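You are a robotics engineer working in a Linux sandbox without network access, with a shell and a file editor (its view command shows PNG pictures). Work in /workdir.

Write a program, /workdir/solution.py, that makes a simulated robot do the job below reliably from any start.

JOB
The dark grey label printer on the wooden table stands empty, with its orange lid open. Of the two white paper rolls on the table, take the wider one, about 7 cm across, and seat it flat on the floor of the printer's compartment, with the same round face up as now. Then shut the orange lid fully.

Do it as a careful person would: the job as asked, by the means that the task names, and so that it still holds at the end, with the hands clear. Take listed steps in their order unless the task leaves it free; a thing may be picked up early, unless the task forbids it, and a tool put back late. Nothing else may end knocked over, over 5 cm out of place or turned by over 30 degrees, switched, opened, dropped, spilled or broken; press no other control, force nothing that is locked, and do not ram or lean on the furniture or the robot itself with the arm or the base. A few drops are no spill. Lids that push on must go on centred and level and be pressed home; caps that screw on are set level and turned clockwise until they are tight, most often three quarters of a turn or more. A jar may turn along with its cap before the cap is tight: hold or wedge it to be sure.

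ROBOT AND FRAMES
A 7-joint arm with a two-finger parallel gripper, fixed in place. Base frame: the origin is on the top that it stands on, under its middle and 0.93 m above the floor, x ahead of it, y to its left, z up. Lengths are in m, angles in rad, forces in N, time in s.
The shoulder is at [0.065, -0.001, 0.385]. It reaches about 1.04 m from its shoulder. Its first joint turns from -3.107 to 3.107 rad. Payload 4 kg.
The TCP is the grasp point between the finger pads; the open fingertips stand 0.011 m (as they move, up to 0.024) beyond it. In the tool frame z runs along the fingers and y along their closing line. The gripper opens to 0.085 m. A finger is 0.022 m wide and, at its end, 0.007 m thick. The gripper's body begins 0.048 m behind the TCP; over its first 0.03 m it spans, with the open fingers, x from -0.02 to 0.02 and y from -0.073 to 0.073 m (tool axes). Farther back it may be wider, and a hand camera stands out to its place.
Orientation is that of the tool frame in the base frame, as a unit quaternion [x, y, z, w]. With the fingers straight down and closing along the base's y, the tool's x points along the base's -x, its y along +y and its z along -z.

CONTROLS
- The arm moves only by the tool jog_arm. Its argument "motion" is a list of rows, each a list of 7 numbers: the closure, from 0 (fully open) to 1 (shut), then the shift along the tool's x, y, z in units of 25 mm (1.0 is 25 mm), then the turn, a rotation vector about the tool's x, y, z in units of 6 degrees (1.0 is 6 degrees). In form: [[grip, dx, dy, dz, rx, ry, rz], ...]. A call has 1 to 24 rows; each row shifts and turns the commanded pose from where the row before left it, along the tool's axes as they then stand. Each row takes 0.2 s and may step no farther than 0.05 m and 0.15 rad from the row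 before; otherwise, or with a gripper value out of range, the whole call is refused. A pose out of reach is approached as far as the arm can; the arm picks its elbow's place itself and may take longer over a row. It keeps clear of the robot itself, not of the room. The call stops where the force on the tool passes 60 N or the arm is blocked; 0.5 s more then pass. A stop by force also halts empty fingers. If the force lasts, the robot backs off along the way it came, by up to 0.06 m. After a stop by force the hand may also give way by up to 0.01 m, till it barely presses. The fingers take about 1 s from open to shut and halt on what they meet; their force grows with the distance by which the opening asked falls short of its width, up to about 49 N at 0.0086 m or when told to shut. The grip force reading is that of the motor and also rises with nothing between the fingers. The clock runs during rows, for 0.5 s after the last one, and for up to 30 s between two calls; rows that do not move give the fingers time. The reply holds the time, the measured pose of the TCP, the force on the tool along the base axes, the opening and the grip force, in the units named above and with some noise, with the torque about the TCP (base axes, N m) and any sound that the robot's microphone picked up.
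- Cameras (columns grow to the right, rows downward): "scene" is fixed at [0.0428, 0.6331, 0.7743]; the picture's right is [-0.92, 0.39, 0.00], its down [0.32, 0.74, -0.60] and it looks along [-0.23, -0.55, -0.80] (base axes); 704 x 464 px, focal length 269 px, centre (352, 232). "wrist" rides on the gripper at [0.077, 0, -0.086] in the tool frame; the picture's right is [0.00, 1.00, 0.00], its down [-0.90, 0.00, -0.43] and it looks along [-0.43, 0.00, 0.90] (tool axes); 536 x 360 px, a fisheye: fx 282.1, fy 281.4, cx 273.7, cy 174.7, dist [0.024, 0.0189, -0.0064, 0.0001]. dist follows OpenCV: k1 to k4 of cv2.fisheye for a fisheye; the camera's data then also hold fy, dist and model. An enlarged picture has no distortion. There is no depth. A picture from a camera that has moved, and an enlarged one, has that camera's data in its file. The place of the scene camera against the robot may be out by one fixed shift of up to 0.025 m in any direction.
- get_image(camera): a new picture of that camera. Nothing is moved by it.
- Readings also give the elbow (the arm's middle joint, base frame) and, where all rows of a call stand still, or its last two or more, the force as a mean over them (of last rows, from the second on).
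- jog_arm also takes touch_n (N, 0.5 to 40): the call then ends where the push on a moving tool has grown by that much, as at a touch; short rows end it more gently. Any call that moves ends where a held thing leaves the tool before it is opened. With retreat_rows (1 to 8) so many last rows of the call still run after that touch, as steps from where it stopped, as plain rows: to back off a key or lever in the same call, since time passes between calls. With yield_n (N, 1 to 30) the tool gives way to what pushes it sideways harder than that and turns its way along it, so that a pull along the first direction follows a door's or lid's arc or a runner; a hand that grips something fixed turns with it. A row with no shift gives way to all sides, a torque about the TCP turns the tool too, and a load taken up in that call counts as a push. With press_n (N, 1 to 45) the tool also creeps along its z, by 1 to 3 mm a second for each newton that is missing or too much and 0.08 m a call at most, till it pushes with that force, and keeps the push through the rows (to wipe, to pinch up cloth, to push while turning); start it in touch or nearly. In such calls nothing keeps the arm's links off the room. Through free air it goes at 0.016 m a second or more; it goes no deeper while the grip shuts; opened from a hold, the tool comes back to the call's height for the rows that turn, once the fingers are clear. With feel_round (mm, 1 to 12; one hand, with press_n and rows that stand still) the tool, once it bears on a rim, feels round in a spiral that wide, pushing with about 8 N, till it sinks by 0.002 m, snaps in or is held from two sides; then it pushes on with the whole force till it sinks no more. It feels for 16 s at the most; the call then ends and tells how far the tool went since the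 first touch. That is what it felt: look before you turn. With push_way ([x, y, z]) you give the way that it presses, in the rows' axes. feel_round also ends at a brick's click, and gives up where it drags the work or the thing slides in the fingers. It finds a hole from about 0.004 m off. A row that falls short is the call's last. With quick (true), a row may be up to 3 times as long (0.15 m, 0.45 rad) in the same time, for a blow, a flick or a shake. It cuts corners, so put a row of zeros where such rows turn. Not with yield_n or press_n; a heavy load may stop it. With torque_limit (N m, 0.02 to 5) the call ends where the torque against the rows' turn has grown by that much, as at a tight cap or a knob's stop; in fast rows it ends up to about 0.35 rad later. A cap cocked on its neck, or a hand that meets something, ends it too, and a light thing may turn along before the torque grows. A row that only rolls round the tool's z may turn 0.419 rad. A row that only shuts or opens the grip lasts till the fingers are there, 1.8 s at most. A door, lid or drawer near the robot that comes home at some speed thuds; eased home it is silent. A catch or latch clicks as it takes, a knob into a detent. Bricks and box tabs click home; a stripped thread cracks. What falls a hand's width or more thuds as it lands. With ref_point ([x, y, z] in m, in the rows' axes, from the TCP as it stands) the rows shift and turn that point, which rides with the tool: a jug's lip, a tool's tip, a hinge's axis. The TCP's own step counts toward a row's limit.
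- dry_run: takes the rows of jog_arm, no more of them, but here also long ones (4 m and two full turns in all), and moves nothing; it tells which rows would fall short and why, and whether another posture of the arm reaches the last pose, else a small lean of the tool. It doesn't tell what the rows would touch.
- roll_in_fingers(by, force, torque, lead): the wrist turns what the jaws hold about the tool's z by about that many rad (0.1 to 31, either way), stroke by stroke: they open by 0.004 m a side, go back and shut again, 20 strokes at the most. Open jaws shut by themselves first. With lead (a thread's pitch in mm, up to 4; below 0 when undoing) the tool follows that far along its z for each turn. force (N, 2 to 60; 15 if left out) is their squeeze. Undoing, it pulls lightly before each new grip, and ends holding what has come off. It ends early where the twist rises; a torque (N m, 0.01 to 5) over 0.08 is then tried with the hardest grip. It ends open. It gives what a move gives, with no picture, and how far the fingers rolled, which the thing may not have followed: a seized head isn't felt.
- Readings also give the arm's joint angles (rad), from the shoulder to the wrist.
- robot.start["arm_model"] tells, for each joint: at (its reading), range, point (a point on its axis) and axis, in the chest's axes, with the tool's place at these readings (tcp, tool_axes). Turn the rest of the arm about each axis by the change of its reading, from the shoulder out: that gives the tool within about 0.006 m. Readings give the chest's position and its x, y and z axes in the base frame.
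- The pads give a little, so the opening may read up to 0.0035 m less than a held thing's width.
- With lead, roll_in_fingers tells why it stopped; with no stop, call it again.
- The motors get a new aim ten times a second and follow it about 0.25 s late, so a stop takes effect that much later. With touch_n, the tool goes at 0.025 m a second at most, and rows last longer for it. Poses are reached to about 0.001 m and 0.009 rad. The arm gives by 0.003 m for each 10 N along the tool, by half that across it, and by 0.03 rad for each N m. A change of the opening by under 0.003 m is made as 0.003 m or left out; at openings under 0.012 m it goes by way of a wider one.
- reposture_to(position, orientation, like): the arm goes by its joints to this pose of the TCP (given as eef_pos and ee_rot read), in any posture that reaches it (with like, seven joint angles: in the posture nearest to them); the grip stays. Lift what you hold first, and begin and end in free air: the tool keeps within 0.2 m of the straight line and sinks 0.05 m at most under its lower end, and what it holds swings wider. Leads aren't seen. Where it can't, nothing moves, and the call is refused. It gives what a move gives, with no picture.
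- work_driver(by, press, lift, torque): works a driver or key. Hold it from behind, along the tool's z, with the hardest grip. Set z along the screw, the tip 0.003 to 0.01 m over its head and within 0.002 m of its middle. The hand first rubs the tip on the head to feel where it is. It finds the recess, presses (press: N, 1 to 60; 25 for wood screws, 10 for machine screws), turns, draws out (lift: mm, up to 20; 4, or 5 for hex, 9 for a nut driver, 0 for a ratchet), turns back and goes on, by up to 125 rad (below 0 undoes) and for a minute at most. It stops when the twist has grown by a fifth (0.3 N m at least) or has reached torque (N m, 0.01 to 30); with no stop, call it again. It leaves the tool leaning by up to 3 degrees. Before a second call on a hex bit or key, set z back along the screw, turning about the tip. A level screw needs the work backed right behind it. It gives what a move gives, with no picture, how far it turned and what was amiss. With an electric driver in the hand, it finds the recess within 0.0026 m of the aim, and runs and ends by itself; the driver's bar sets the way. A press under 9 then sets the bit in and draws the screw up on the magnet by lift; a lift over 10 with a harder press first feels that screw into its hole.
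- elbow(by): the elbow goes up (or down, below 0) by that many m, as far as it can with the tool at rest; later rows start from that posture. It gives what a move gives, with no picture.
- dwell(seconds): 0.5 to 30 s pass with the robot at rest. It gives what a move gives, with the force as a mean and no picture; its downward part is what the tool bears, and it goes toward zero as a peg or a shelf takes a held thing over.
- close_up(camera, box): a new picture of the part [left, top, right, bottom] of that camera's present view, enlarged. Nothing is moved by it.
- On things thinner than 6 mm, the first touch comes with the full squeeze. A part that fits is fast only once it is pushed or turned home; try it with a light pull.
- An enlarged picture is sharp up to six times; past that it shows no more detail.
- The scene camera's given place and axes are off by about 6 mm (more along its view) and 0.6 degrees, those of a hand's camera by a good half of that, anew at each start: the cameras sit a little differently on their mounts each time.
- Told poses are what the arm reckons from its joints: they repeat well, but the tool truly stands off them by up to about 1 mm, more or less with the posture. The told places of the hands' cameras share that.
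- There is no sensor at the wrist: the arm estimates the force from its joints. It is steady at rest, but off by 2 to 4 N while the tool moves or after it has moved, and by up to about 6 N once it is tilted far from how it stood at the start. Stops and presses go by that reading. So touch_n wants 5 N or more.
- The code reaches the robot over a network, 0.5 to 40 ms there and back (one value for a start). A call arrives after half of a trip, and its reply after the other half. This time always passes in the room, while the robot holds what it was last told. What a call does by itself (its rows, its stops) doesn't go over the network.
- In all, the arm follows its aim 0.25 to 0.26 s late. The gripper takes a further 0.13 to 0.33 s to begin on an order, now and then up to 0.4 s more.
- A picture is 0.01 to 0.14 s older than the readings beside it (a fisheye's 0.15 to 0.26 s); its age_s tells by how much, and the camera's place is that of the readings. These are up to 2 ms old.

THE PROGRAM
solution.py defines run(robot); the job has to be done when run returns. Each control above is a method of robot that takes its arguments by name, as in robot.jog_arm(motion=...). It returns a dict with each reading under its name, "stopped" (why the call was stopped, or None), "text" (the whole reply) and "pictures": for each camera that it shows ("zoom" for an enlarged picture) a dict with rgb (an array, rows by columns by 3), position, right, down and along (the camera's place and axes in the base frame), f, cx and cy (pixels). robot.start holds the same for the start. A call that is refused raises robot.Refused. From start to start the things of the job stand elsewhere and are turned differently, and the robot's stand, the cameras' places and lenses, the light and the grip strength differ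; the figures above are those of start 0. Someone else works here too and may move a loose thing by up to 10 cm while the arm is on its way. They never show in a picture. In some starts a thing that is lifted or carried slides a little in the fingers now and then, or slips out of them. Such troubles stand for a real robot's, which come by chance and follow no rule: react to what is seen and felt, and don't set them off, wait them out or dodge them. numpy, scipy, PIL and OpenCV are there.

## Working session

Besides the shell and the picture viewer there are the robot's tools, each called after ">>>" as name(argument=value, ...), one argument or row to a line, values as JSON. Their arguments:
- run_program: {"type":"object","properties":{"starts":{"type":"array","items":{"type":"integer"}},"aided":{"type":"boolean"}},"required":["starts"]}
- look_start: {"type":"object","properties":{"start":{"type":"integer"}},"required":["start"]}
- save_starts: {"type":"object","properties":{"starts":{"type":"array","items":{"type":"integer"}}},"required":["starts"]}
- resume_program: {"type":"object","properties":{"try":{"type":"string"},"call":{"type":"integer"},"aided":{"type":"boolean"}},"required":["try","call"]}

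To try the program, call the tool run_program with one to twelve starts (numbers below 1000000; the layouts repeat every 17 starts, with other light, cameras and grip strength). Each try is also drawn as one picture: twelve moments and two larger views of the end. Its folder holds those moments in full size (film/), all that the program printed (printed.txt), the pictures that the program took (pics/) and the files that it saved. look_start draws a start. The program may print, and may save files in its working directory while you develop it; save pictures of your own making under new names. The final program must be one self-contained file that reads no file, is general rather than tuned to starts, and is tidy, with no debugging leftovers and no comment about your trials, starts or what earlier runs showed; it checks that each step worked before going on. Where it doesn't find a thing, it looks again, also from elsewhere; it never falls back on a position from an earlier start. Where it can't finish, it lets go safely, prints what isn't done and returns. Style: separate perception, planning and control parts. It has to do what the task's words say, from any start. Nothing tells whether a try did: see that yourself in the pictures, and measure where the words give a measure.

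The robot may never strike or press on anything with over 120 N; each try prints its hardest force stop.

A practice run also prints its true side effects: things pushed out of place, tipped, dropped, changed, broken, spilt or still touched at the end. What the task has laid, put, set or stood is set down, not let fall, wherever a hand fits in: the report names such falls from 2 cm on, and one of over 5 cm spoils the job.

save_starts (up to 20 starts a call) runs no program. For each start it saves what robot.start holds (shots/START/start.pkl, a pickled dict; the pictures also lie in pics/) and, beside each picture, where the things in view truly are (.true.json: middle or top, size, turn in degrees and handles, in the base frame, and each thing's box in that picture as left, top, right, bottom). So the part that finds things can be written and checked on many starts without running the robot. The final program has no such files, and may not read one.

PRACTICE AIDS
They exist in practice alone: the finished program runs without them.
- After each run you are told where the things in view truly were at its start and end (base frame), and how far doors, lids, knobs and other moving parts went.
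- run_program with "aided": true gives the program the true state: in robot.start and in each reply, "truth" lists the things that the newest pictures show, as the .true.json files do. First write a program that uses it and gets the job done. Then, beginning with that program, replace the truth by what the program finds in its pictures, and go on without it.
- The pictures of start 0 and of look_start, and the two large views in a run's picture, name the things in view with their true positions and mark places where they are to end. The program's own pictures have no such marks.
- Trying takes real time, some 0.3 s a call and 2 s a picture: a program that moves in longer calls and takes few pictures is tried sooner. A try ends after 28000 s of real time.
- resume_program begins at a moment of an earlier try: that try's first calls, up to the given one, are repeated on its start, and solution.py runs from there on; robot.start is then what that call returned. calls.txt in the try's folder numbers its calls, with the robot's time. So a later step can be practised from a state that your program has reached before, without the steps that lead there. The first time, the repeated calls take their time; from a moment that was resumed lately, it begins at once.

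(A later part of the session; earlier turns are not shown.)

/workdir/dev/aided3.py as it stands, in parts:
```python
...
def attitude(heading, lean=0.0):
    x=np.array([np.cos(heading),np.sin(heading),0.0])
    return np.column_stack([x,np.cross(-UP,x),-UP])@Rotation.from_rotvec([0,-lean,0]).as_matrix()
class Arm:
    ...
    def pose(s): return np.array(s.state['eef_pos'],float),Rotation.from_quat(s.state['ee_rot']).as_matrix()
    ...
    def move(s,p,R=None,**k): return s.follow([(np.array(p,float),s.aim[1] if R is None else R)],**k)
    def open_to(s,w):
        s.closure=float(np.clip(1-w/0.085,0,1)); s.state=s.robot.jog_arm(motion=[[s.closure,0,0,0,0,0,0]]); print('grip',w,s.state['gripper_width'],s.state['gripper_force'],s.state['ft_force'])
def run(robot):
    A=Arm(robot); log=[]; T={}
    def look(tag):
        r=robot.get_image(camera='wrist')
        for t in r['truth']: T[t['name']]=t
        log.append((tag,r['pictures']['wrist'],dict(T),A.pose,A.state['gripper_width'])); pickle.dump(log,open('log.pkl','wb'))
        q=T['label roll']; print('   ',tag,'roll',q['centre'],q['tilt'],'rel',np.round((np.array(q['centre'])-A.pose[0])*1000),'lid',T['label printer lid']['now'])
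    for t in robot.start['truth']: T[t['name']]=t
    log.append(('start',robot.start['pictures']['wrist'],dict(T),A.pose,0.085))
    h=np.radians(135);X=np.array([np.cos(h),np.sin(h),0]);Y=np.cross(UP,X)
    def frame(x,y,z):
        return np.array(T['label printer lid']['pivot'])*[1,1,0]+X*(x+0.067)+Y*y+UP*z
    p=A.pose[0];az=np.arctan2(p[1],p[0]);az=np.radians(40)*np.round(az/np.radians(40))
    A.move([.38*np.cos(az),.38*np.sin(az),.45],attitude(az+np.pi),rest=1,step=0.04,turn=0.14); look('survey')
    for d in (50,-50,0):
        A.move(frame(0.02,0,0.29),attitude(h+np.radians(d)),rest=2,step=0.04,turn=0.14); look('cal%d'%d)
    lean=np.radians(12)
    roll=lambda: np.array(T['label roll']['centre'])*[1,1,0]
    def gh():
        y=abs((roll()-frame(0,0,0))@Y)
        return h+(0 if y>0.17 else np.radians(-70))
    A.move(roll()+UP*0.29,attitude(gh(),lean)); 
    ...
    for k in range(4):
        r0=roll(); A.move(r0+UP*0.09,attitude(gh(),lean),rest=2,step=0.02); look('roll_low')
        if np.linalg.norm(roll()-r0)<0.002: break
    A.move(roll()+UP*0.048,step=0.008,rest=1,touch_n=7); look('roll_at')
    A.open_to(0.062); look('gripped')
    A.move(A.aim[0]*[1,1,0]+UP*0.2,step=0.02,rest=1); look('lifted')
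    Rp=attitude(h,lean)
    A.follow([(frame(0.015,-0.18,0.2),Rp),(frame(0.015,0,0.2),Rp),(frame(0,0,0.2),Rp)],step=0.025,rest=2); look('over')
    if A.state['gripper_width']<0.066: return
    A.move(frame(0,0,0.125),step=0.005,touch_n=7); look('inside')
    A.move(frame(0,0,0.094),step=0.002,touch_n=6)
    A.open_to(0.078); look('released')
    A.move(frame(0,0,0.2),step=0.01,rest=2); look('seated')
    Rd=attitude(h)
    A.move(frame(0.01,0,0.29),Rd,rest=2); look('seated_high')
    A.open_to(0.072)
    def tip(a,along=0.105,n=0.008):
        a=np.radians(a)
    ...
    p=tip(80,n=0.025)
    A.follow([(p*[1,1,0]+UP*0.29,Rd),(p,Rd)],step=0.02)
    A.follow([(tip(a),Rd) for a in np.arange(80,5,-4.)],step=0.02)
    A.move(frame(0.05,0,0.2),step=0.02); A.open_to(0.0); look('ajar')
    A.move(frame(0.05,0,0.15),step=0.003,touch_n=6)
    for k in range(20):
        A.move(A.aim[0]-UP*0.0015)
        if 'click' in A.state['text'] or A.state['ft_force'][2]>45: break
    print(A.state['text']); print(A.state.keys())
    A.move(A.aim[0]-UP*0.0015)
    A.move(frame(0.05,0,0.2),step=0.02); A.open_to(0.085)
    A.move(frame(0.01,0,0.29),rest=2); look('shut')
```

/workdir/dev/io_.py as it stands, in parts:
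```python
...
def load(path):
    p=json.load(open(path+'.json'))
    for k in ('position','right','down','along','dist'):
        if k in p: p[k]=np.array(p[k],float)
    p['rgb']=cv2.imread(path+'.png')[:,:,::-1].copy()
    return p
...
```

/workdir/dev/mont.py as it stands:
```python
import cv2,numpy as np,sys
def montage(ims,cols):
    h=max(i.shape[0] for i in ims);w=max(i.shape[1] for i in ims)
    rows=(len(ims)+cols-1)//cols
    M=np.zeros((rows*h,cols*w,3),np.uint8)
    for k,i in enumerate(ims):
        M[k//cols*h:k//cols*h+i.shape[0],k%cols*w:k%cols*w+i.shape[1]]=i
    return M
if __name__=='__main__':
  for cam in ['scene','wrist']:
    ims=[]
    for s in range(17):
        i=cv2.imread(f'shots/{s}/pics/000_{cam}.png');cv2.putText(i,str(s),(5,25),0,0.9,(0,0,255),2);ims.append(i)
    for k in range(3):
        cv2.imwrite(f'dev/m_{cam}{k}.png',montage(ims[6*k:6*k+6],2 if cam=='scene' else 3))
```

>>> run_program(
  starts=[0,2,7],
  aided=true,
)

```text
start 0: the program ran to its end; ended at 68 s after 50 calls; force stops 0; side effects: none; picture: runs/005_start0/film.png
truly, at the start (base frame, m): label roll middle [0.353, 0.464, 0.026], turned 103.0 degrees; label printer roll well top [0.361, 0.276, 0.05], turned -135.0 degrees; label printer lid middle [0.403, 0.234, 0.182], turned to 79.8 degrees (shut 0.0, open 100.0); label printer print button middle [0.281, 0.298, 0.121], slid to -0.0 (shut 0.0, open 0.003)
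truly, at the end (base frame, m): label roll middle [0.361, 0.274, 0.076], turned 173.0 degrees; label printer lid middle [0.362, 0.274, 0.122], turned to -0.0 degrees (shut 0.0, open 100.0); label printer print button middle [0.281, 0.298, 0.121], slid to -0.0 (shut 0.0, open 0.003); label printer middle [0.325, 0.311, 0.058], turned -135.0 degrees; label printer cord middle [0.354, 0.176, 0.015]; label printer plug middle [0.374, 0.092, 0.022], turned -134.0 degrees; till roll middle [0.58, 0.34, 0.02], turned -135.0 degrees; glass beaker middle [0.53, 0.078, 0.036], turned -125.0 degrees; glass beaker middle [0.601, 0.163, 0.036], turned -145.0 degrees; mixing beaker middle [0.424, -0.014, 0.048], turned -135.0 degrees; spray flacon middle [0.269, -0.028, 0.037], turned -135.0 degrees; glass beaker middle [0.672, 0.248, 0.03], turned -135.0 degrees
truly, parts that move: label printer lid turns from 0 (shut) to 100 (open) degrees: 79.8 at the start, -0 to 79.8 on the way, -0 at the end; label printer print button slides from 0 (shut) to 3 (open) mm: -0 at the start, -0 to -0 on the way, -0 at the end; balance tare button slides from 0 (shut) to 3 (open) mm: -0 at the start, -0 to -0 on the way, -0 at the end; balance power switch turns from -10 (shut) to 10 (open) degrees: -10 at the start, -10 to -10 on the way, -10 at the end; stirrer heat dial turns from 0 (shut) to 180 (open) degrees: 0 at the start, 0 to 0 on the way, 0 at the end; refractometer power switch turns from -10 (shut) to 10 (open) degrees: -10 at the start, -10 to -10 on the way, -10 at the end
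opped in row 11: the force on the tool changed by as much as was asked; the commanded pose now lies on the row's line, as far along as the tool got None
t 59.0 to [0.3256 0.3114 0.173 ] err [-0.1  0.   1.1] [-0.004  0.002 -0.   ] F [0.4, 0.5, 4.4] w 0.0 38.3 [0.82, 0.571, -0.056, 1.951, 0.049, 0.621, 1.449] None None
t 59.7 to [0.3256 0.3114 0.1715] err [0.  0.  2.1] [-0.004  0.002 -0.   ] F [0.1, 0.1, 6.3] w 0.0 39.1 [0.819, 0.572, -0.058, 1.951, 0.049, 0.62, 1.449] None None
t 60.5 to [0.3256 0.3114 0.17  ] err [-0.1  0.   3.2] [-0.005  0.004 -0.   ] F [-0.1, -0.5, 8.4] w 0.0 38.3 [0.819, 0.572, -0.058, 1.951, 0.049, 0.618, 1.449] None None
t 61.2 to [0.3256 0.3114 0.1685] err [-0.1  0.2  4.4] [-0.005  0.004 -0.   ] F [-0.6, -0.6, 10.6] w 0.0 38.6 [0.817, 0.574, -0.059, 1.951, 0.049, 0.616, 1.45] None None
t 61.9 to [0.3256 0.3114 0.167 ] err [-0.1  0.6  5.1] [-0.005  0.004 -0.002] F [-2.5, -0.1, 11.8] w 0.0 39.0 [0.813, 0.576, -0.061, 1.951, 0.047, 0.614, 1.452] None None
t 62.6 to [0.3256 0.3114 0.1655] err [-0.7  0.6  4.7] [-0.005  0.004 -0.002] F [-1.8, -0.3, 12.3] w 0.0 39.3 [0.817, 0.579, -0.061, 1.953, 0.049, 0.611, 1.45] None click
clock: 62.6
eef_pos: [0.3249, 0.312, 0.1702]
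ee_rot: [0.382, 0.924, 0.001, -0.002]
ft_force: [-1.8, -0.3, 12.3]
wrist_torque: [0.35, 0.37, 0.14]
gripper_width: 0.0
gripper_force: 39.3
joint angles: [0.817, 0.579, -0.061, 1.953, 0.049, 0.611, 1.45]
elbow: [0.2219, 0.164, 0.7372]
joints allow a turn about the tool's z of: [5.585, -2.618]
chest position: [-0.0001, 0.0, 0.3846]
chest axes: [[1.0, 0.0, 0.0001], [0.0, 1.0, 0.0001], [-0.0001, -0.0001, 1.0]]
heard: click
dict_keys(['stopped', 'text', 'clock', 'eef_pos', 'ee_rot', 'ft_force', 'wrist_torque', 'gripper_width', 'gripper_force', 'joint angles', 'elbow', "joints allow a turn about the tool's z of", 'chest position', 'chest axes', 'heard', 'truth', 'pictures'])
t 63.3 to [0.3256 0.3114 0.164 ] err [-0.5  0.8  5.7] [-0.005  0.004 -0.002] F [-1.8, -0.8, 12.5] w 0.0 39.0 [0.82, 0.581, -0.058, 1.953, 0.051, 0.609, 1.447] None None
t 64.4 to [0.3253 0.3107 0.2   ] err [ 0.3 -0.9  0. ] [-0.003 -0.001  0.002] F [-0.1, -1.5, -0.7] w 0.0 39.0 [0.81, 0.518, -0.068, 1.929, 0.052, 0.698, 1.445] None None
grip 0.085 0.0853 0.0 [0.0, -1.6, -0.8]
t 68.0 to [0.3536 0.2824 0.29  ] err [ 0.1 -0.9 -0.2] [-0.003 -0.001  0.   ] F [0.1, 0.6, 0.3] w 0.0853 0.0 [0.695, 0.367, -0.091, 1.812, 0.04, 0.969, 1.555] None None
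    shut roll [0.361, 0.274, 0.076] 0 rel [   7.   -7. -214.] lid -0.0

start 2: the program ran to its end; ended at 61 s after 47 calls; force stops 0; side effects: none; picture: runs/005_start2/film.png
truly, at the start (base frame, m): label roll middle [0.441, 0.389, 0.026], turned -151.0 degrees; label printer roll well top [0.325, 0.24, 0.05], turned -135.0 degrees; label printer lid middle [0.368, 0.198, 0.182], turned to 79.8 degrees (shut 0.0, open 100.0); glass beaker middle [0.495, 0.042, 0.036], turned -125.0 degrees; mixing beaker middle [0.389, -0.049, 0.048], turned -135.0 degrees; label printer plug middle [0.339, 0.057, 0.022], turned -134.0 degrees; label printer print button middle [0.246, 0.263, 0.121], slid to -0.0 (shut 0.0, open 0.003)
truly, at the end (base frame, m): label printer lid middle [0.327, 0.239, 0.122], turned to -0.0 degrees (shut 0.0, open 100.0); label printer print button middle [0.246, 0.263, 0.121], slid to -0.0 (shut 0.0, open 0.003); label printer middle [0.29, 0.276, 0.058], turned -135.0 degrees; label printer cord middle [0.319, 0.141, 0.015]; label printer plug middle [0.339, 0.057, 0.022], turned -134.0 degrees; till roll middle [0.544, 0.304, 0.02], turned -135.0 degrees; glass beaker middle [0.495, 0.042, 0.036], turned -125.0 degrees; glass beaker middle [0.566, 0.127, 0.036], turned -145.0 degrees; mixing beaker middle [0.389, -0.049, 0.048], turned -135.0 degrees; glass beaker middle [0.636, 0.212, 0.03], turned -135.0 degrees; spray flacon middle [0.233, -0.064, 0.037], turned -135.0 degrees
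truly, parts that move: label printer lid turns from 0 (shut) to 100 (open) degrees: 79.8 at the start, -0 to 79.8 on the way, -0 at the end; label printer print button slides from 0 (shut) to 3 (open) mm: -0 at the start, -0 to -0 on the way, -0 at the end; stirrer heat dial turns from 0 (shut) to 180 (open) degrees: 0 at the start, 0 to 0 on the way, 0 at the end; balance power switch turns from -10 (shut) to 10 (open) degrees: -10 at the start, -10 to -10 on the way, -10 at the end; balance tare button slides from 0 (shut) to 3 (open) mm: -0 at the start, -0 to -0 on the way, -0 at the end; refractometer power switch turns from -10 (shut) to 10 (open) degrees: -10 at the start, -10 to -10 on the way, -10 at the end
l [  36.  -34. -124.] lid 6.3
t 51.5 to [0.2903 0.2757 0.15  ] err [ 0.3 -1.  23.7] [-0.004  0.002  0.005] F [-1.4, 0.8, 2.2] w 0.0 38.5 [0.33, 0.637, -0.759, 2.101, 0.712, 0.674, 0.778] stopped in row 12: the force on the tool changed by as much as was asked; the commanded pose now lies on the row's line, as far along as the tool got None
t 52.2 to [0.2906 0.2747 0.1722] err [0.  0.1 1.1] [0.001 0.002 0.   ] F [-2.0, 0.9, 4.5] w 0.0 37.7 [0.33, 0.639, -0.757, 2.101, 0.714, 0.672, 0.778] None None
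t 52.9 to [0.2906 0.2747 0.1707] err [0.1 0.2 2.1] [0.001 0.002 0.   ] F [-2.2, 0.3, 7.2] w 0.0 37.8 [0.33, 0.639, -0.757, 2.101, 0.716, 0.67, 0.777] None None
t 53.6 to [0.2906 0.2747 0.1692] err [0.  0.3 3.1] [0.001 0.002 0.   ] F [-2.5, -0.3, 9.6] w 0.0 37.7 [0.332, 0.641, -0.756, 2.103, 0.716, 0.668, 0.777] None None
t 54.4 to [0.2906 0.2747 0.1677] err [-0.2  0.4  3.5] [-0.     0.004  0.   ] F [-3.1, -0.5, 10.4] w 0.0 38.3 [0.333, 0.642, -0.752, 2.103, 0.719, 0.665, 0.773] None None
t 55.1 to [0.2906 0.2747 0.1662] err [-0.5  0.6  3.7] [-0.     0.004  0.   ] F [-3.3, -0.6, 10.2] w 0.0 38.6 [0.337, 0.644, -0.749, 2.105, 0.723, 0.661, 0.77] None click
clock: 55.1
eef_pos: [0.2901, 0.2753, 0.1699]
ee_rot: [0.385, 0.923, 0.003, -0.002]
ft_force: [-3.3, -0.6, 10.2]
wrist_torque: [-0.18, -0.24, -0.05]
gripper_width: 0.0
gripper_force: 38.6
joint angles: [0.337, 0.644, -0.749, 2.105, 0.723, 0.661, 0.77]
elbow: [0.298, 0.076, 0.7239]
joints allow a turn about the tool's z of: [5.76, -2.793]
chest position: [-0.0002, -0.0001, 0.3848]
chest axes: [[1.0, 0.0, 0.0001], [0.0, 1.0, 0.0001], [-0.0001, -0.0001, 1.0]]
heard: click
dict_keys(['stopped', 'text', 'clock', 'eef_pos', 'ee_rot', 'ft_force', 'wrist_torque', 'gripper_width', 'gripper_force', 'joint angles', 'elbow', "joints allow a turn about the tool's z of", 'chest position', 'chest axes', 'heard', 'truth', 'pictures'])
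t 55.9 to [0.2906 0.2747 0.1647] err [-0.7  0.9  4.2] [-0.001  0.003 -0.002] F [-4.5, 1.4, 10.7] w 0.0 37.9 [0.342, 0.646, -0.745, 2.108, 0.728, 0.656, 0.764] None None
t 56.8 to [0.2903 0.2757 0.2   ] err [-0.1 -0.1 -0.2] [-0.002  0.001  0.   ] F [-1.0, 0.6, -0.7] w 0.0 37.1 [0.284, 0.59, -0.822, 2.075, 0.644, 0.744, 0.834] None None
grip 0.085 0.0851 0.1 [-1.0, 0.6, -0.7]
t 60.6 to [0.3186 0.2474 0.29  ] err [-0.3 -0.3 -0.3] [0. 0. 0.] F [-1.6, 2.0, -2.0] w 0.0851 0.0 [0.014, 0.438, -1.004, 1.948, 0.44, 0.99, 1.127] None None
    shut roll [0.326, 0.241, 0.076] 0 rel [   8.   -6. -214.] lid -0.0

start 7: the program ran to its end; ended at 22 s after 21 calls; force stops 0; side effects: none; picture: runs/005_start7/film.png
truly, at the start (base frame, m): label roll middle [0.372, 0.386, 0.026], turned -77.0 degrees; label printer roll well top [0.325, 0.24, 0.05], turned -135.0 degrees; label printer lid middle [0.368, 0.198, 0.182], turned to 79.8 degrees (shut 0.0, open 100.0); mixing beaker middle [0.389, -0.049, 0.048], turned -135.0 degrees; glass beaker middle [0.495, 0.043, 0.036], turned -125.0 degrees
truly, at the end (base frame, m): label roll middle [0.372, 0.386, 0.026], turned -77.0 degrees; label printer roll well top [0.325, 0.24, 0.05], turned -135.0 degrees; label printer lid middle [0.368, 0.198, 0.182], turned to 79.8 degrees (shut 0.0, open 100.0); label printer print button middle [0.246, 0.263, 0.121], slid to -0.0 (shut 0.0, open 0.003); glass beaker middle [0.495, 0.043, 0.036], turned -125.0 degrees; label printer plug middle [0.339, 0.057, 0.022], turned -134.0 degrees; glass beaker middle [0.566, 0.127, 0.036], turned -145.0 degrees; label printer middle [0.29, 0.276, 0.058], turned -135.0 degrees; label printer cord middle [0.319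, 0.141, 0.015]; mixing beaker middle [0.389, -0.049, 0.048], turned -135.0 degrees; balance tare button middle [0.607, -0.004, 0.038], slid to -0.0 (shut 0.0, open 0.003); till roll middle [0.544, 0.304, 0.02], turned -135.0 degrees; glass beaker middle [0.636, 0.212, 0.03], turned -135.0 degrees; balance power switch middle [0.683, 0.073, 0.037], turned to -10.0 degrees (shut -10.0, open 10.0)
truly, parts that move: label printer lid turns from 0 (shut) to 100 (open) degrees: 79.8 at the start, 79.8 to 79.8 on the way, 79.8 at the end; label printer print button slides from 0 (shut) to 3 (open) mm: -0 at the start, -0 to -0 on the way, -0 at the end; stirrer heat dial turns from 0 (shut) to 180 (open) degrees: 0 at the start, 0 to 0 on the way, 0 at the end; balance tare button slides from 0 (shut) to 3 (open) mm: -0 at the start, -0 to -0 on the way, -0 at the end; balance power switch turns from -10 (shut) to 10 (open) degrees: -10 at the start, -10 to -10 on the way, -10 at the end
t 1.1 to [ 0.38 -0.    0.45] err [-0.4 -0.4 -0.3] [ 0.002 -0.002 -0.   ] F [-1.5, 0.2, 0.4] w 0.0851 0.0 [1.941, -0.618, 1.208, 1.726, 0.576, 1.648, 2.386] None None
    survey roll [0.372, 0.386, 0.026] 0 rel [  -8.  386. -424.] lid 79.8
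t 3.6 to [0.3115 0.2545 0.29  ] err [ 0.2 -0.1  0. ] [ 0.002  0.    -0.003] F [-2.3, 0.9, -0.2] w 0.0851 0.3 [2.983, -0.553, 1.841, 1.993, 0.614, 1.075, 1.81] None None
    cal50 roll [0.372, 0.386, 0.026] 0 rel [  60.  132. -264.] lid 79.8
t 7.2 to [0.3115 0.2545 0.29  ] err [ 0.5 -0.3  0.1] [ 0.003 -0.     0.003] F [-1.1, 0.2, 0.9] w 0.0851 0.0 [3.039, -0.461, 1.995, 1.99, 0.496, 1.011, 0.199] None None
    cal-50 roll [0.372, 0.386, 0.026] 0 rel [  60.  132. -264.] lid 79.8
t 9.5 to [0.3115 0.2545 0.29  ] err [ 0.2 -0.4  0.5] [0.002 0.004 0.005] F [-0.6, 0.7, 1.8] w 0.0851 0.2 [2.953, -0.627, 1.744, 1.991, 0.688, 1.133, 0.846] None None
    cal0 roll [0.372, 0.386, 0.026] 0 rel [  60.  132. -264.] lid 79.8
t 10.8 to [0.372 0.386 0.29 ] err [ -50.  -108.2    0.2] [-0.106  0.154 -1.001] F [-1.9, 0.7, -0.2] w 0.0851 0.1 [3.06, -0.829, 1.62, 1.899, 0.862, 1.353, 0.438] None None
t 11.5 to [0.372 0.386 0.17 ] err [ -50.1 -108.6  117.9] [-0.107  0.156 -1.003] F [-0.7, 0.8, 0.1] w 0.0851 0.0 [3.06, -0.852, 1.6, 1.904, 0.883, 1.368, 0.417] None None
    roll_high roll [0.372, 0.386, 0.026] 0 rel [  50.  109. -262.] lid 79.8
t 12.2 to [0.372 0.386 0.09 ] err [ -49.  -108.3  191. ] [-0.105  0.157 -1.001] F [-1.2, 0.6, 1.3] w 0.0851 0.0 [3.063, -0.915, 1.557, 1.915, 0.937, 1.407, 0.365] None None
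    roll_low roll [0.372, 0.386, 0.026] 0 rel [  49.  108. -255.] lid 79.8
t 13.2 to [0.372 0.386 0.048] err [ -49.3 -108.2  226. ] [-0.111  0.17  -0.999] F [-0.3, 0.2, 0.7] w 0.0851 0.0 [3.06, -0.922, 1.564, 1.936, 0.955, 1.381, 0.351] None None
    roll_at roll [0.372, 0.386, 0.026] 0 rel [  49.  108. -248.] lid 79.8
grip 0.062 0.0625 0.0 [0.3, -0.4, 0.7]
    gripped roll [0.372, 0.386, 0.026] 0 rel [  49.  108. -248.] lid 79.8
t 16.7 to [0.372 0.386 0.2  ] err [ -33.1 -132.1  224.1] [-0.11   0.171 -0.99 ] F [-1.4, 0.9, 0.1] w 0.0625 0.0 [2.923, -0.759, 1.339, 1.635, 0.747, 1.703, 0.564] None None
    lifted roll [0.372, 0.386, 0.026] 0 rel [  33.  132. -398.] lid 79.8
t 22.0 to [0.3256 0.2404 0.2   ] err [ 109.5 -102.2  195.4] [-0.326  0.149 -0.949] F [-0.6, 0.5, 0.6] w 0.0625 0.1 [2.508, -1.087, 1.028, 1.798, 1.007, 1.71, 1.937] None None
    over roll [0.372, 0.386, 0.026] 0 rel [ -63.  248. -369.] lid 79.8
```

```bash
cd /workdir; head -42 runs/005_start0/printed.txt | cut -c1-230; ls runs/005_start0; python3 -c "
import pickle,sys,cv2
sys.path.insert(0,'dev')
from mont import montage
L=pickle.load(open('runs/005_start0/log.pkl','rb'))
ims=[]
for e in L[1:]:
    i=e[1]['rgb'][:,:,::-1].copy();cv2.putText(i,e[0],(5,25),0,.8,(0,0,255),2);ims.append(i)
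cv2.imwrite('dev/a.png',montage(ims,4))
"
```

```text
t 2.7 to [0.066  0.3742 0.45  ] err [0.2 0.2 0.6] [0.002 0.004 0.002] F [0.1, -1.0, 0.8] w 0.0853 0.0 [1.002, 0.209, -0.688, 1.531, 0.134, 1.454, 2.841] None None
    survey roll [0.353, 0.464, 0.026] 0 rel [ 287.   90. -425.] lid 79.8
t 5.7 to [0.3465 0.2895 0.29  ] err [ 0.7 -0.1  0. ] [-0.002 -0.    -0.001] F [0.1, -1.1, 0.4] w 0.0853 0.0 [0.602, 0.375, -0.244, 1.808, 0.106, 0.969, 2.339] None None
    cal50 roll [0.353, 0.464, 0.026] 0 rel [   6.  175. -264.] lid 79.8
t 9.2 to [0.3465 0.2895 0.29  ] err [ 0.2 -0.   0.2] [0.001 0.001 0.   ] F [0.7, -0.3, 1.6] w 0.0853 0.0 [0.89, 0.36, 0.138, 1.819, -0.061, 0.967, 0.759] None None
    cal-50 roll [0.353, 0.464, 0.026] 0 rel [   6.  175. -264.] lid 79.8
t 11.6 to [0.3465 0.2895 0.29  ] err [0.5 0.2 0.5] [-0.004 -0.    -0.001] F [0.4, 0.1, -0.2] w 0.0853 0.1 [0.754, 0.36, -0.045, 1.815, 0.021, 0.962, 1.55] None None
    cal0 roll [0.353, 0.464, 0.026] 0 rel [   6.  174. -264.] lid 79.8
t 14.7 to [0.353 0.464 0.29 ] err [0.  0.3 0.5] [-0.007 -0.007 -0.001] F [0.8, -1.1, -0.2] w 0.0853 0.1 [1.126, 0.829, 0.243, 0.998, -0.131, 1.543, 0.213] None None
t 16.4 to [0.353 0.464 0.17 ] err [ 0.6 -0.3  0.2] [-0.004  0.     0.004] F [0.7, -0.6, 0.1] w 0.0853 0.0 [1.119, 0.948, 0.211, 1.159, -0.141, 1.257, 0.213] None None
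    roll_high roll [0.353, 0.464, 0.026] 0 rel [  -1.    0. -144.] lid 79.8
t 18.4 to [0.353 0.464 0.09 ] err [ 0.6 -0.4 -0.3] [-0.004  0.     0.004] F [1.8, -0.7, 1.2] w 0.0853 0.1 [1.119, 1.065, 0.209, 1.19, -0.169, 1.11, 0.225] None None
    roll_low roll [0.41, 0.46, 0.026] 0 rel [ 56.  -4. -64.] lid 79.8
t 19.9 to [0.41 0.46 0.09] err [ 0.4 -0.6  0.4] [-0.004  0.     0.004] F [0.6, 0.1, 1.1] w 0.0853 0.1 [1.028, 1.124, 0.209, 1.042, -0.15, 1.194, 0.284] None None
    roll_low roll [0.41, 0.46, 0.026] 0 rel [ -0.   1. -64.] lid 79.8
t 22.3 to [0.41  0.46  0.048] err [ 0.5 -0.4  0.4] [-0.004  0.     0.004] F [0.6, -0.4, 1.4] w 0.0853 0.0 [1.025, 1.192, 0.199, 1.037, -0.154, 1.133, 0.281] None None
    roll_at roll [0.41, 0.46, 0.026] 0 rel [ -1.   0. -22.] lid 79.8
grip 0.062 0.0715 39.9 [0.8, -0.1, 1.1]
    gripped roll [0.411, 0.459, 0.026] 0 rel [  1.  -1. -23.] lid 79.8
t 26.2 to [0.41 0.46 0.2 ] err [ 0.4 -0.1  0.8] [-0.004  0.     0.004] F [0.7, -1.6, -1.5] w 0.0715 39.9 [1.03, 0.979, 0.222, 0.979, -0.131, 1.401, 0.279] None None
    lifted roll [0.411, 0.459, 0.178] 0 rel [  1.  -1. -23.] lid 79.8
t 31.6 to [0.3606 0.2754 0.2   ] err [ 0.8 -0.1  0.7] [ 0.002 -0.004 -0.001] F [-1.0, -0.5, -0.1] w 0.0715 40.0 [0.932, 0.531, 0.051, 1.93, 0.283, 0.726, 1.253] None None
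    over roll [0.361, 0.275, 0.178] 0 rel [ -0.  -0. -23.] lid 79.8
t 35.3 to [0.3606 0.2754 0.125 ] err [0.9 0.1 0.3] [ 0.002 -0.004 -0.001] F [0.8, 1.0, 0.2] w 0.0715 40.2 [0.951, 0.693, 0.079, 1.981, 0.33, 0.518, 1.176] None None
    inside roll [0.361, 0.274, 0.103] 0 rel [ -1.  -2. -22.] lid 79.8
t 39.1 to [0.3606 0.2754 0.094 ] err [ 0.3 -0.3  4.7] [-0.003 -0.002 -0.001] F [2.7, 0.1, 0.2] w 0.0715 40.2 [0.979, 0.754, 0.117, 1.995, 0.316, 0.435, 1.176] stopped in row 16: the force on the tool changed by as much as was aske
grip 0.078 0.0784 0.0 [2.8, 0.1, 0.9]
    released roll [0.361, 0.274, 0.076] 0 rel [  0.  -1. -23.] lid 79.8
t 43.4 to [0.3606 0.2754 0.2   ] err [ 1.   0.1 -0.1] [ 0.001 -0.003 -0.   ] F [0.2, 0.6, -0.3] w 0.0784 0.1 [0.93, 0.531, 0.047, 1.936, 0.288, 0.717, 1.246] None None
    seated roll [0.361, 0.274, 0.076] 0 rel [  -1.   -2. -124.] lid 79.8
t 45.1 to [0.3536 0.2824 0.29  ] err [0.7 0.1 0.3] [0.004 0.    0.   ] F [0.7, -1.3, 0.2] w 0.0784 0.0 [0.682, 0.368, -0.106, 1.806, 0.047, 0.972, 1.546] None None
    seated_high roll [0.361, 0.274, 0.076] 0 rel [   7.   -8. -214.] lid 79.8
grip 0.072 0.0724 0.1 [0.7, -1.3, 0.2]
t 48.2 to [0.4203 0.2157 0.2397] err [ 0.6 -0.1 -0.5] [ 0.006 -0.     0.   ] F [1.3, -0.3, -0.5] w 0.0724 0.3 [0.499, 0.469, -0.052, 1.841, 0.035, 0.836, 1.785] None None
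t 52.5 to [0.343  0.293  0.1545] err [ 0.5 -0.5 -1.3] [0.004 0.    0.   ] F [-0.1, -0.9, 1.7] w 0.0724 0.1 [0.77, 0.614, -0.04, 1.969, 0.044, 0.565, 1.515] None None
t 53.6 to [0.3253 0.3107 0.2   ] err [0.7 0.2 0. ] [ 0.002 -0.001  0.   ] F [0.1, -1.6, -0.7] w 0.0724 0.0 [0.822, 0.518, -0.052, 1.925, 0.042, 0.7, 1.456] None None
grip 0.0 0.0 39.6 [0.2, -1.8, -0.9]
    ajar roll [0.361, 0.274, 0.076] 0 rel [  35.  -37. -124.] lid 5.7
t 58.3 to [0.3253 0.3107 0.15  ] err [ 0.3  0.7 24.5] [0.004 0.    0.   ] F [0.4, -1.0, 2.2] w 0.0 38.2 [0.822, 0.571, -0.054, 1.948, 0.051, 0.627, 1.447] stopped in row 11: the force on the tool changed by as much as was asked; t
t 59.0 to [0.3256 0.3114 0.173 ] err [-0.1  0.   1.1] [-0.004  0.002 -0.   ] F [0.4, 0.5, 4.4] w 0.0 38.3 [0.82, 0.571, -0.056, 1.951, 0.049, 0.621, 1.449] None None
t 59.7 to [0.3256 0.3114 0.1715] err [0.  0.  2.1] [-0.004  0.002 -0.   ] F [0.1, 0.1, 6.3] w 0.0 39.1 [0.819, 0.572, -0.058, 1.951, 0.049, 0.62, 1.449] None None
t 60.5 to [0.3256 0.3114 0.17  ] err [-0.1  0.   3.2] [-0.005  0.004 -0.   ] F [-0.1, -0.5, 8.4] w 0.0 38.3 [0.819, 0.572, -0.058, 1.951, 0.049, 0.618, 1.449] None None
calls.txt
film
film.png
log.pkl
pics
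printed.txt
solution.py
```

View /workdir/dev/a.png

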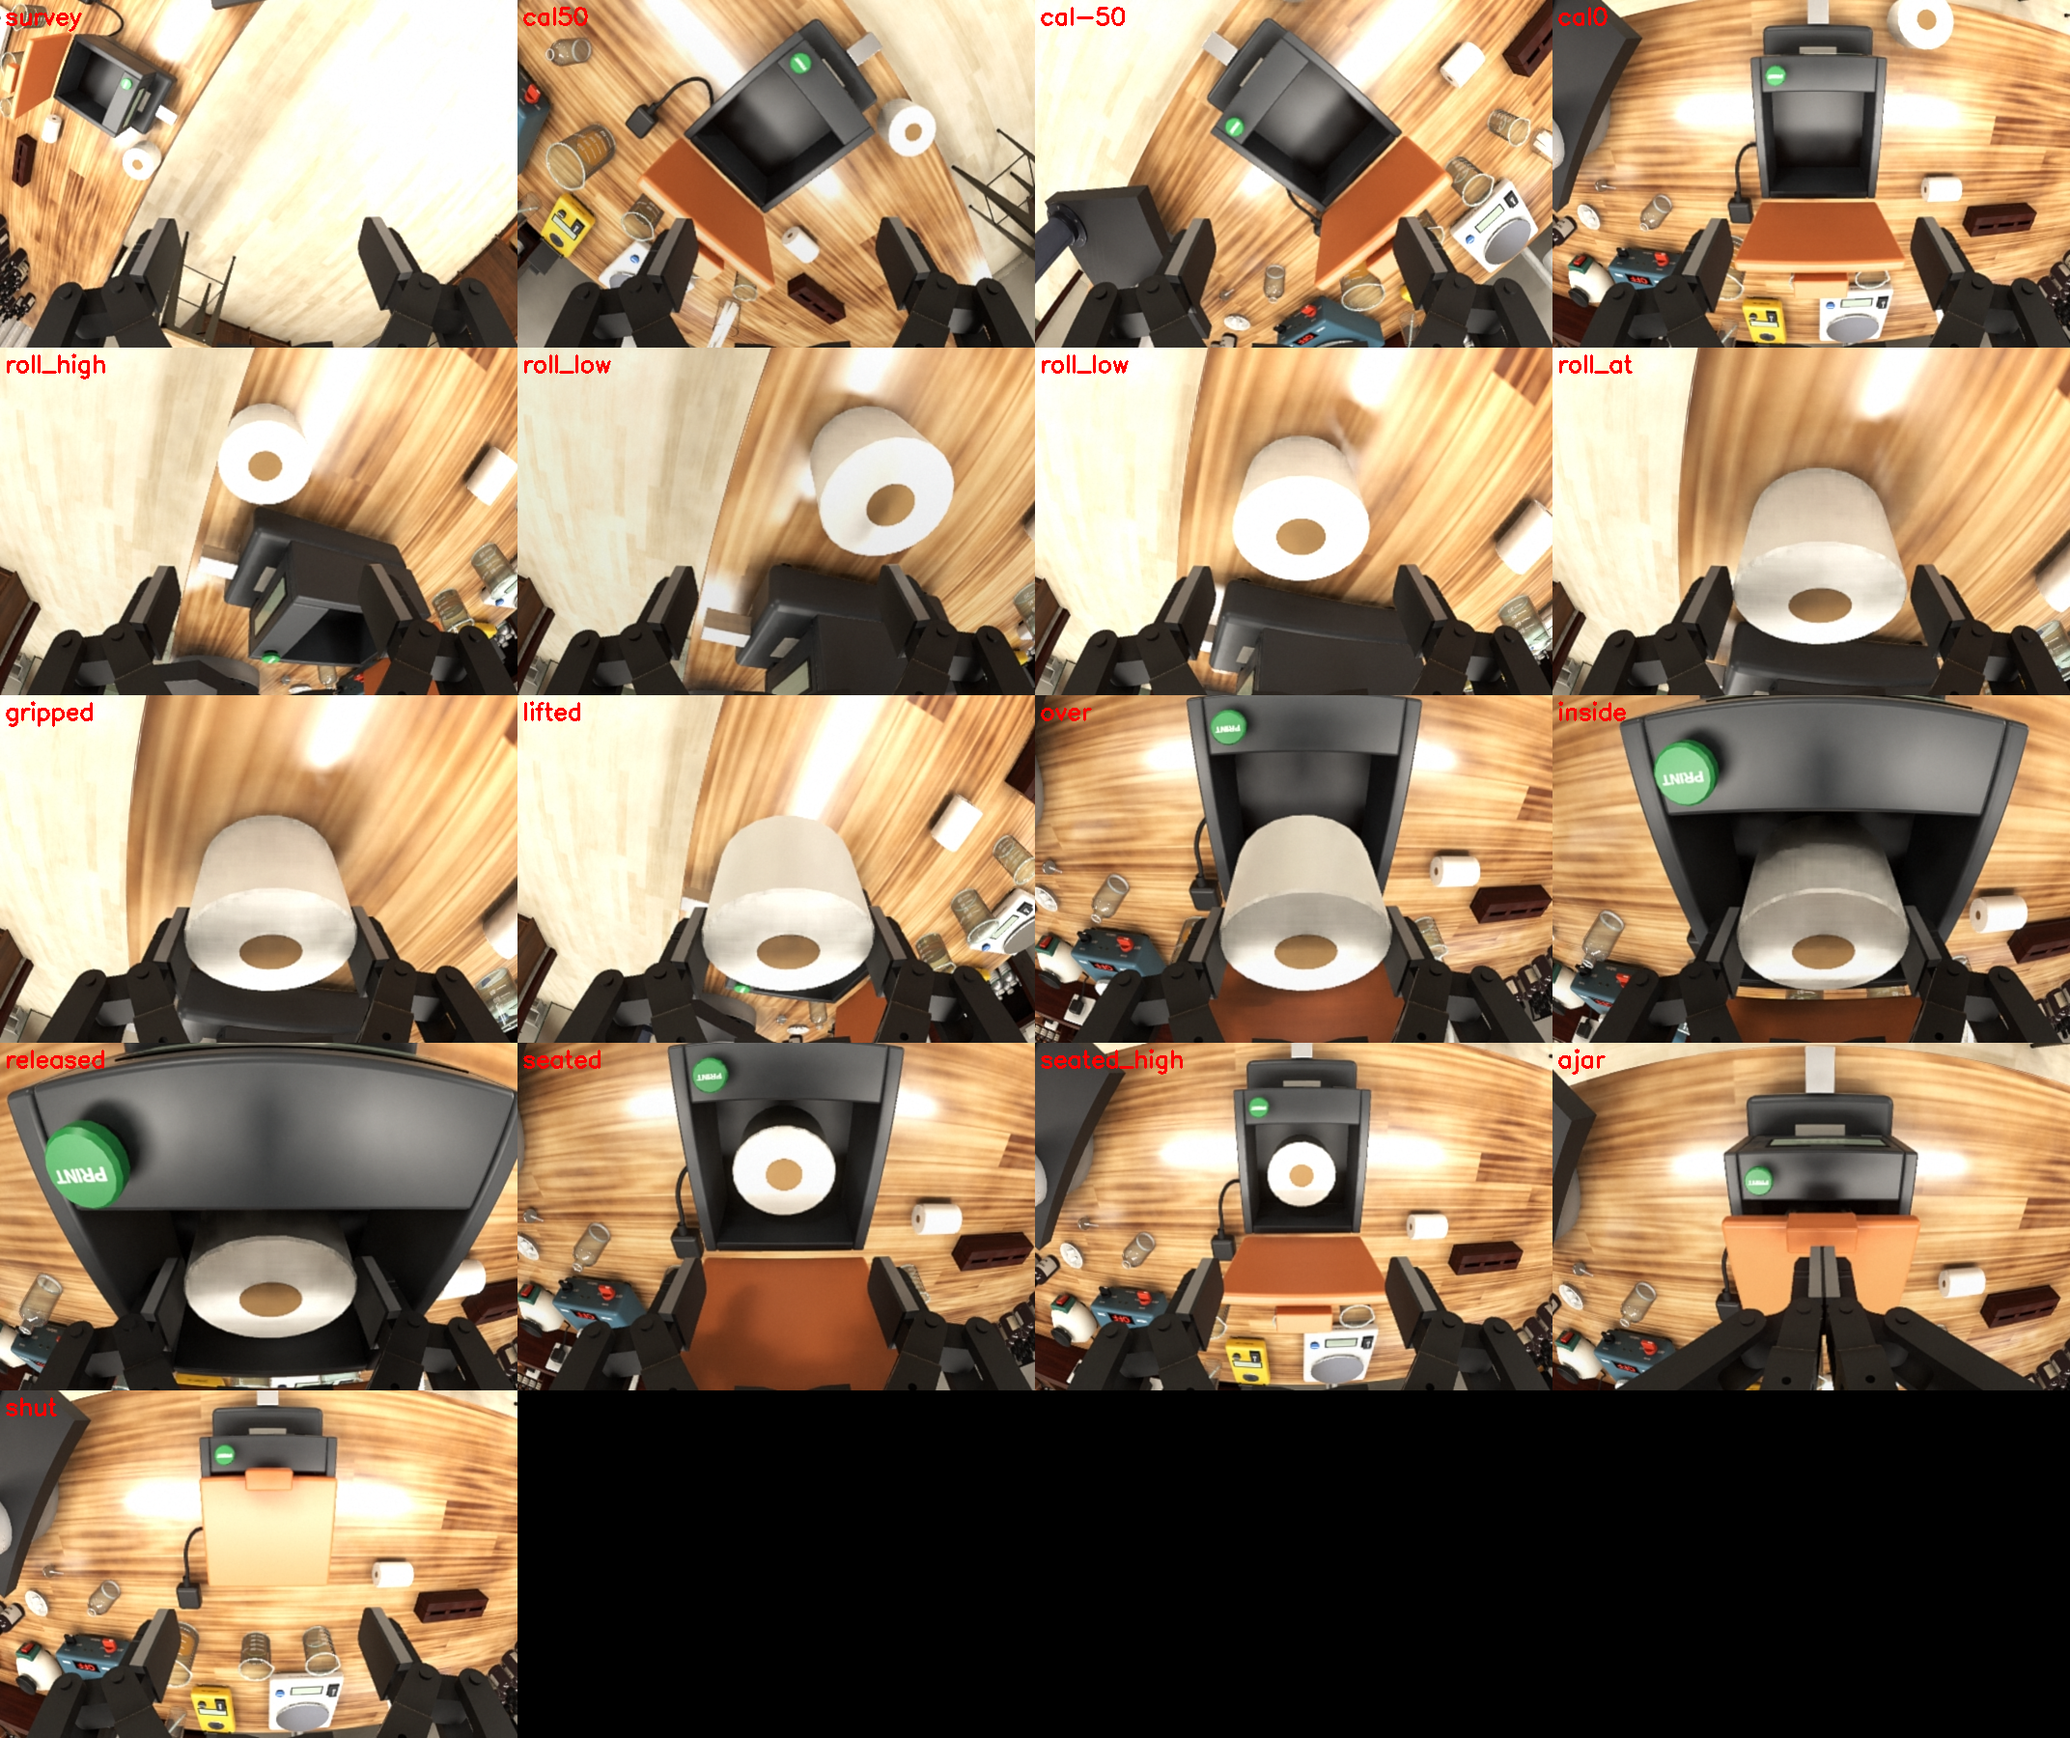

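```bash
cd /workdir; python3 - <<'E'
s=open('dev/aided3.py').read()
s=s.replace("""az=np.radians(40)*np.round(az/np.radians(40))
    A.move([.38*np.cos(az),.38*np.sin(az),.45],attitude(az+np.pi),rest=1,step=0.04,turn=0.14); look('survey')""",
"""az=np.radians(30)*np.round(az/np.radians(30))
    A.state=robot.reposture_to(position=[.48*np.cos(az),.48*np.sin(az),.45],orientation=Rotation.from_matrix(attitude(az+np.pi/2)).as_quat().tolist(),like=[az,0.3,0,1.5,0,1.3,np.pi/2]); A.aim=A.pose
    print('repost',A.state['clock'],A.pose[0],A.state['joint angles'],A.state['stopped']); look('survey')
    if az<0.3:
        az=np.radians(30);A.move([.48*np.cos(az),.48*np.sin(az),.45],attitude(az+np.pi/2),rest=1,step=0.04,turn=0.14); look('survey')""")
s=s.replace("print(A.state['text']); print(A.state.keys())","pass")
s=s.replace("if A.state['gripper_width']<0.066: return","if A.state['gripper_width']<0.066:\n        A.open_to(0.085);A.move(frame(0.01,-0.1,0.29),rest=2); look('lost'); return")
s=s.replace("    A.move(frame(0.05,0,0.2),step=0.02); A.open_to(0.085)\n    A.move(frame(0.01,0,0.29),rest=2); look('shut')","    A.move(frame(0.05,0,0.2),step=0.02,rest=2); look('shut_near'); A.open_to(0.085)\n    A.move(frame(0.01,0,0.29),rest=2); look('shut')")
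s=s.replace("log.append((tag,r['pictures']['wrist'],dict(T),A.pose,A.state['gripper_width'])); pickle.dump(log,open('log.pkl','wb'))","log.append((tag,r['pictures']['wrist'],dict(T),A.pose,A.state['gripper_width']))")
s=s.replace("def run(robot):\n    A=Arm(robot); log=[]; T={}","def run(robot):\n    log=[]\n    try: job(robot,log)\n    finally: pickle.dump(log,open('log.pkl','wb'))\n    print('\\n'*1500)\ndef job(robot,log):\n    A=Arm(robot); T={}")
open('dev/aided3.py','w').write(s)
E
cp dev/aided3.py solution.py
```

```text
(no output)
```

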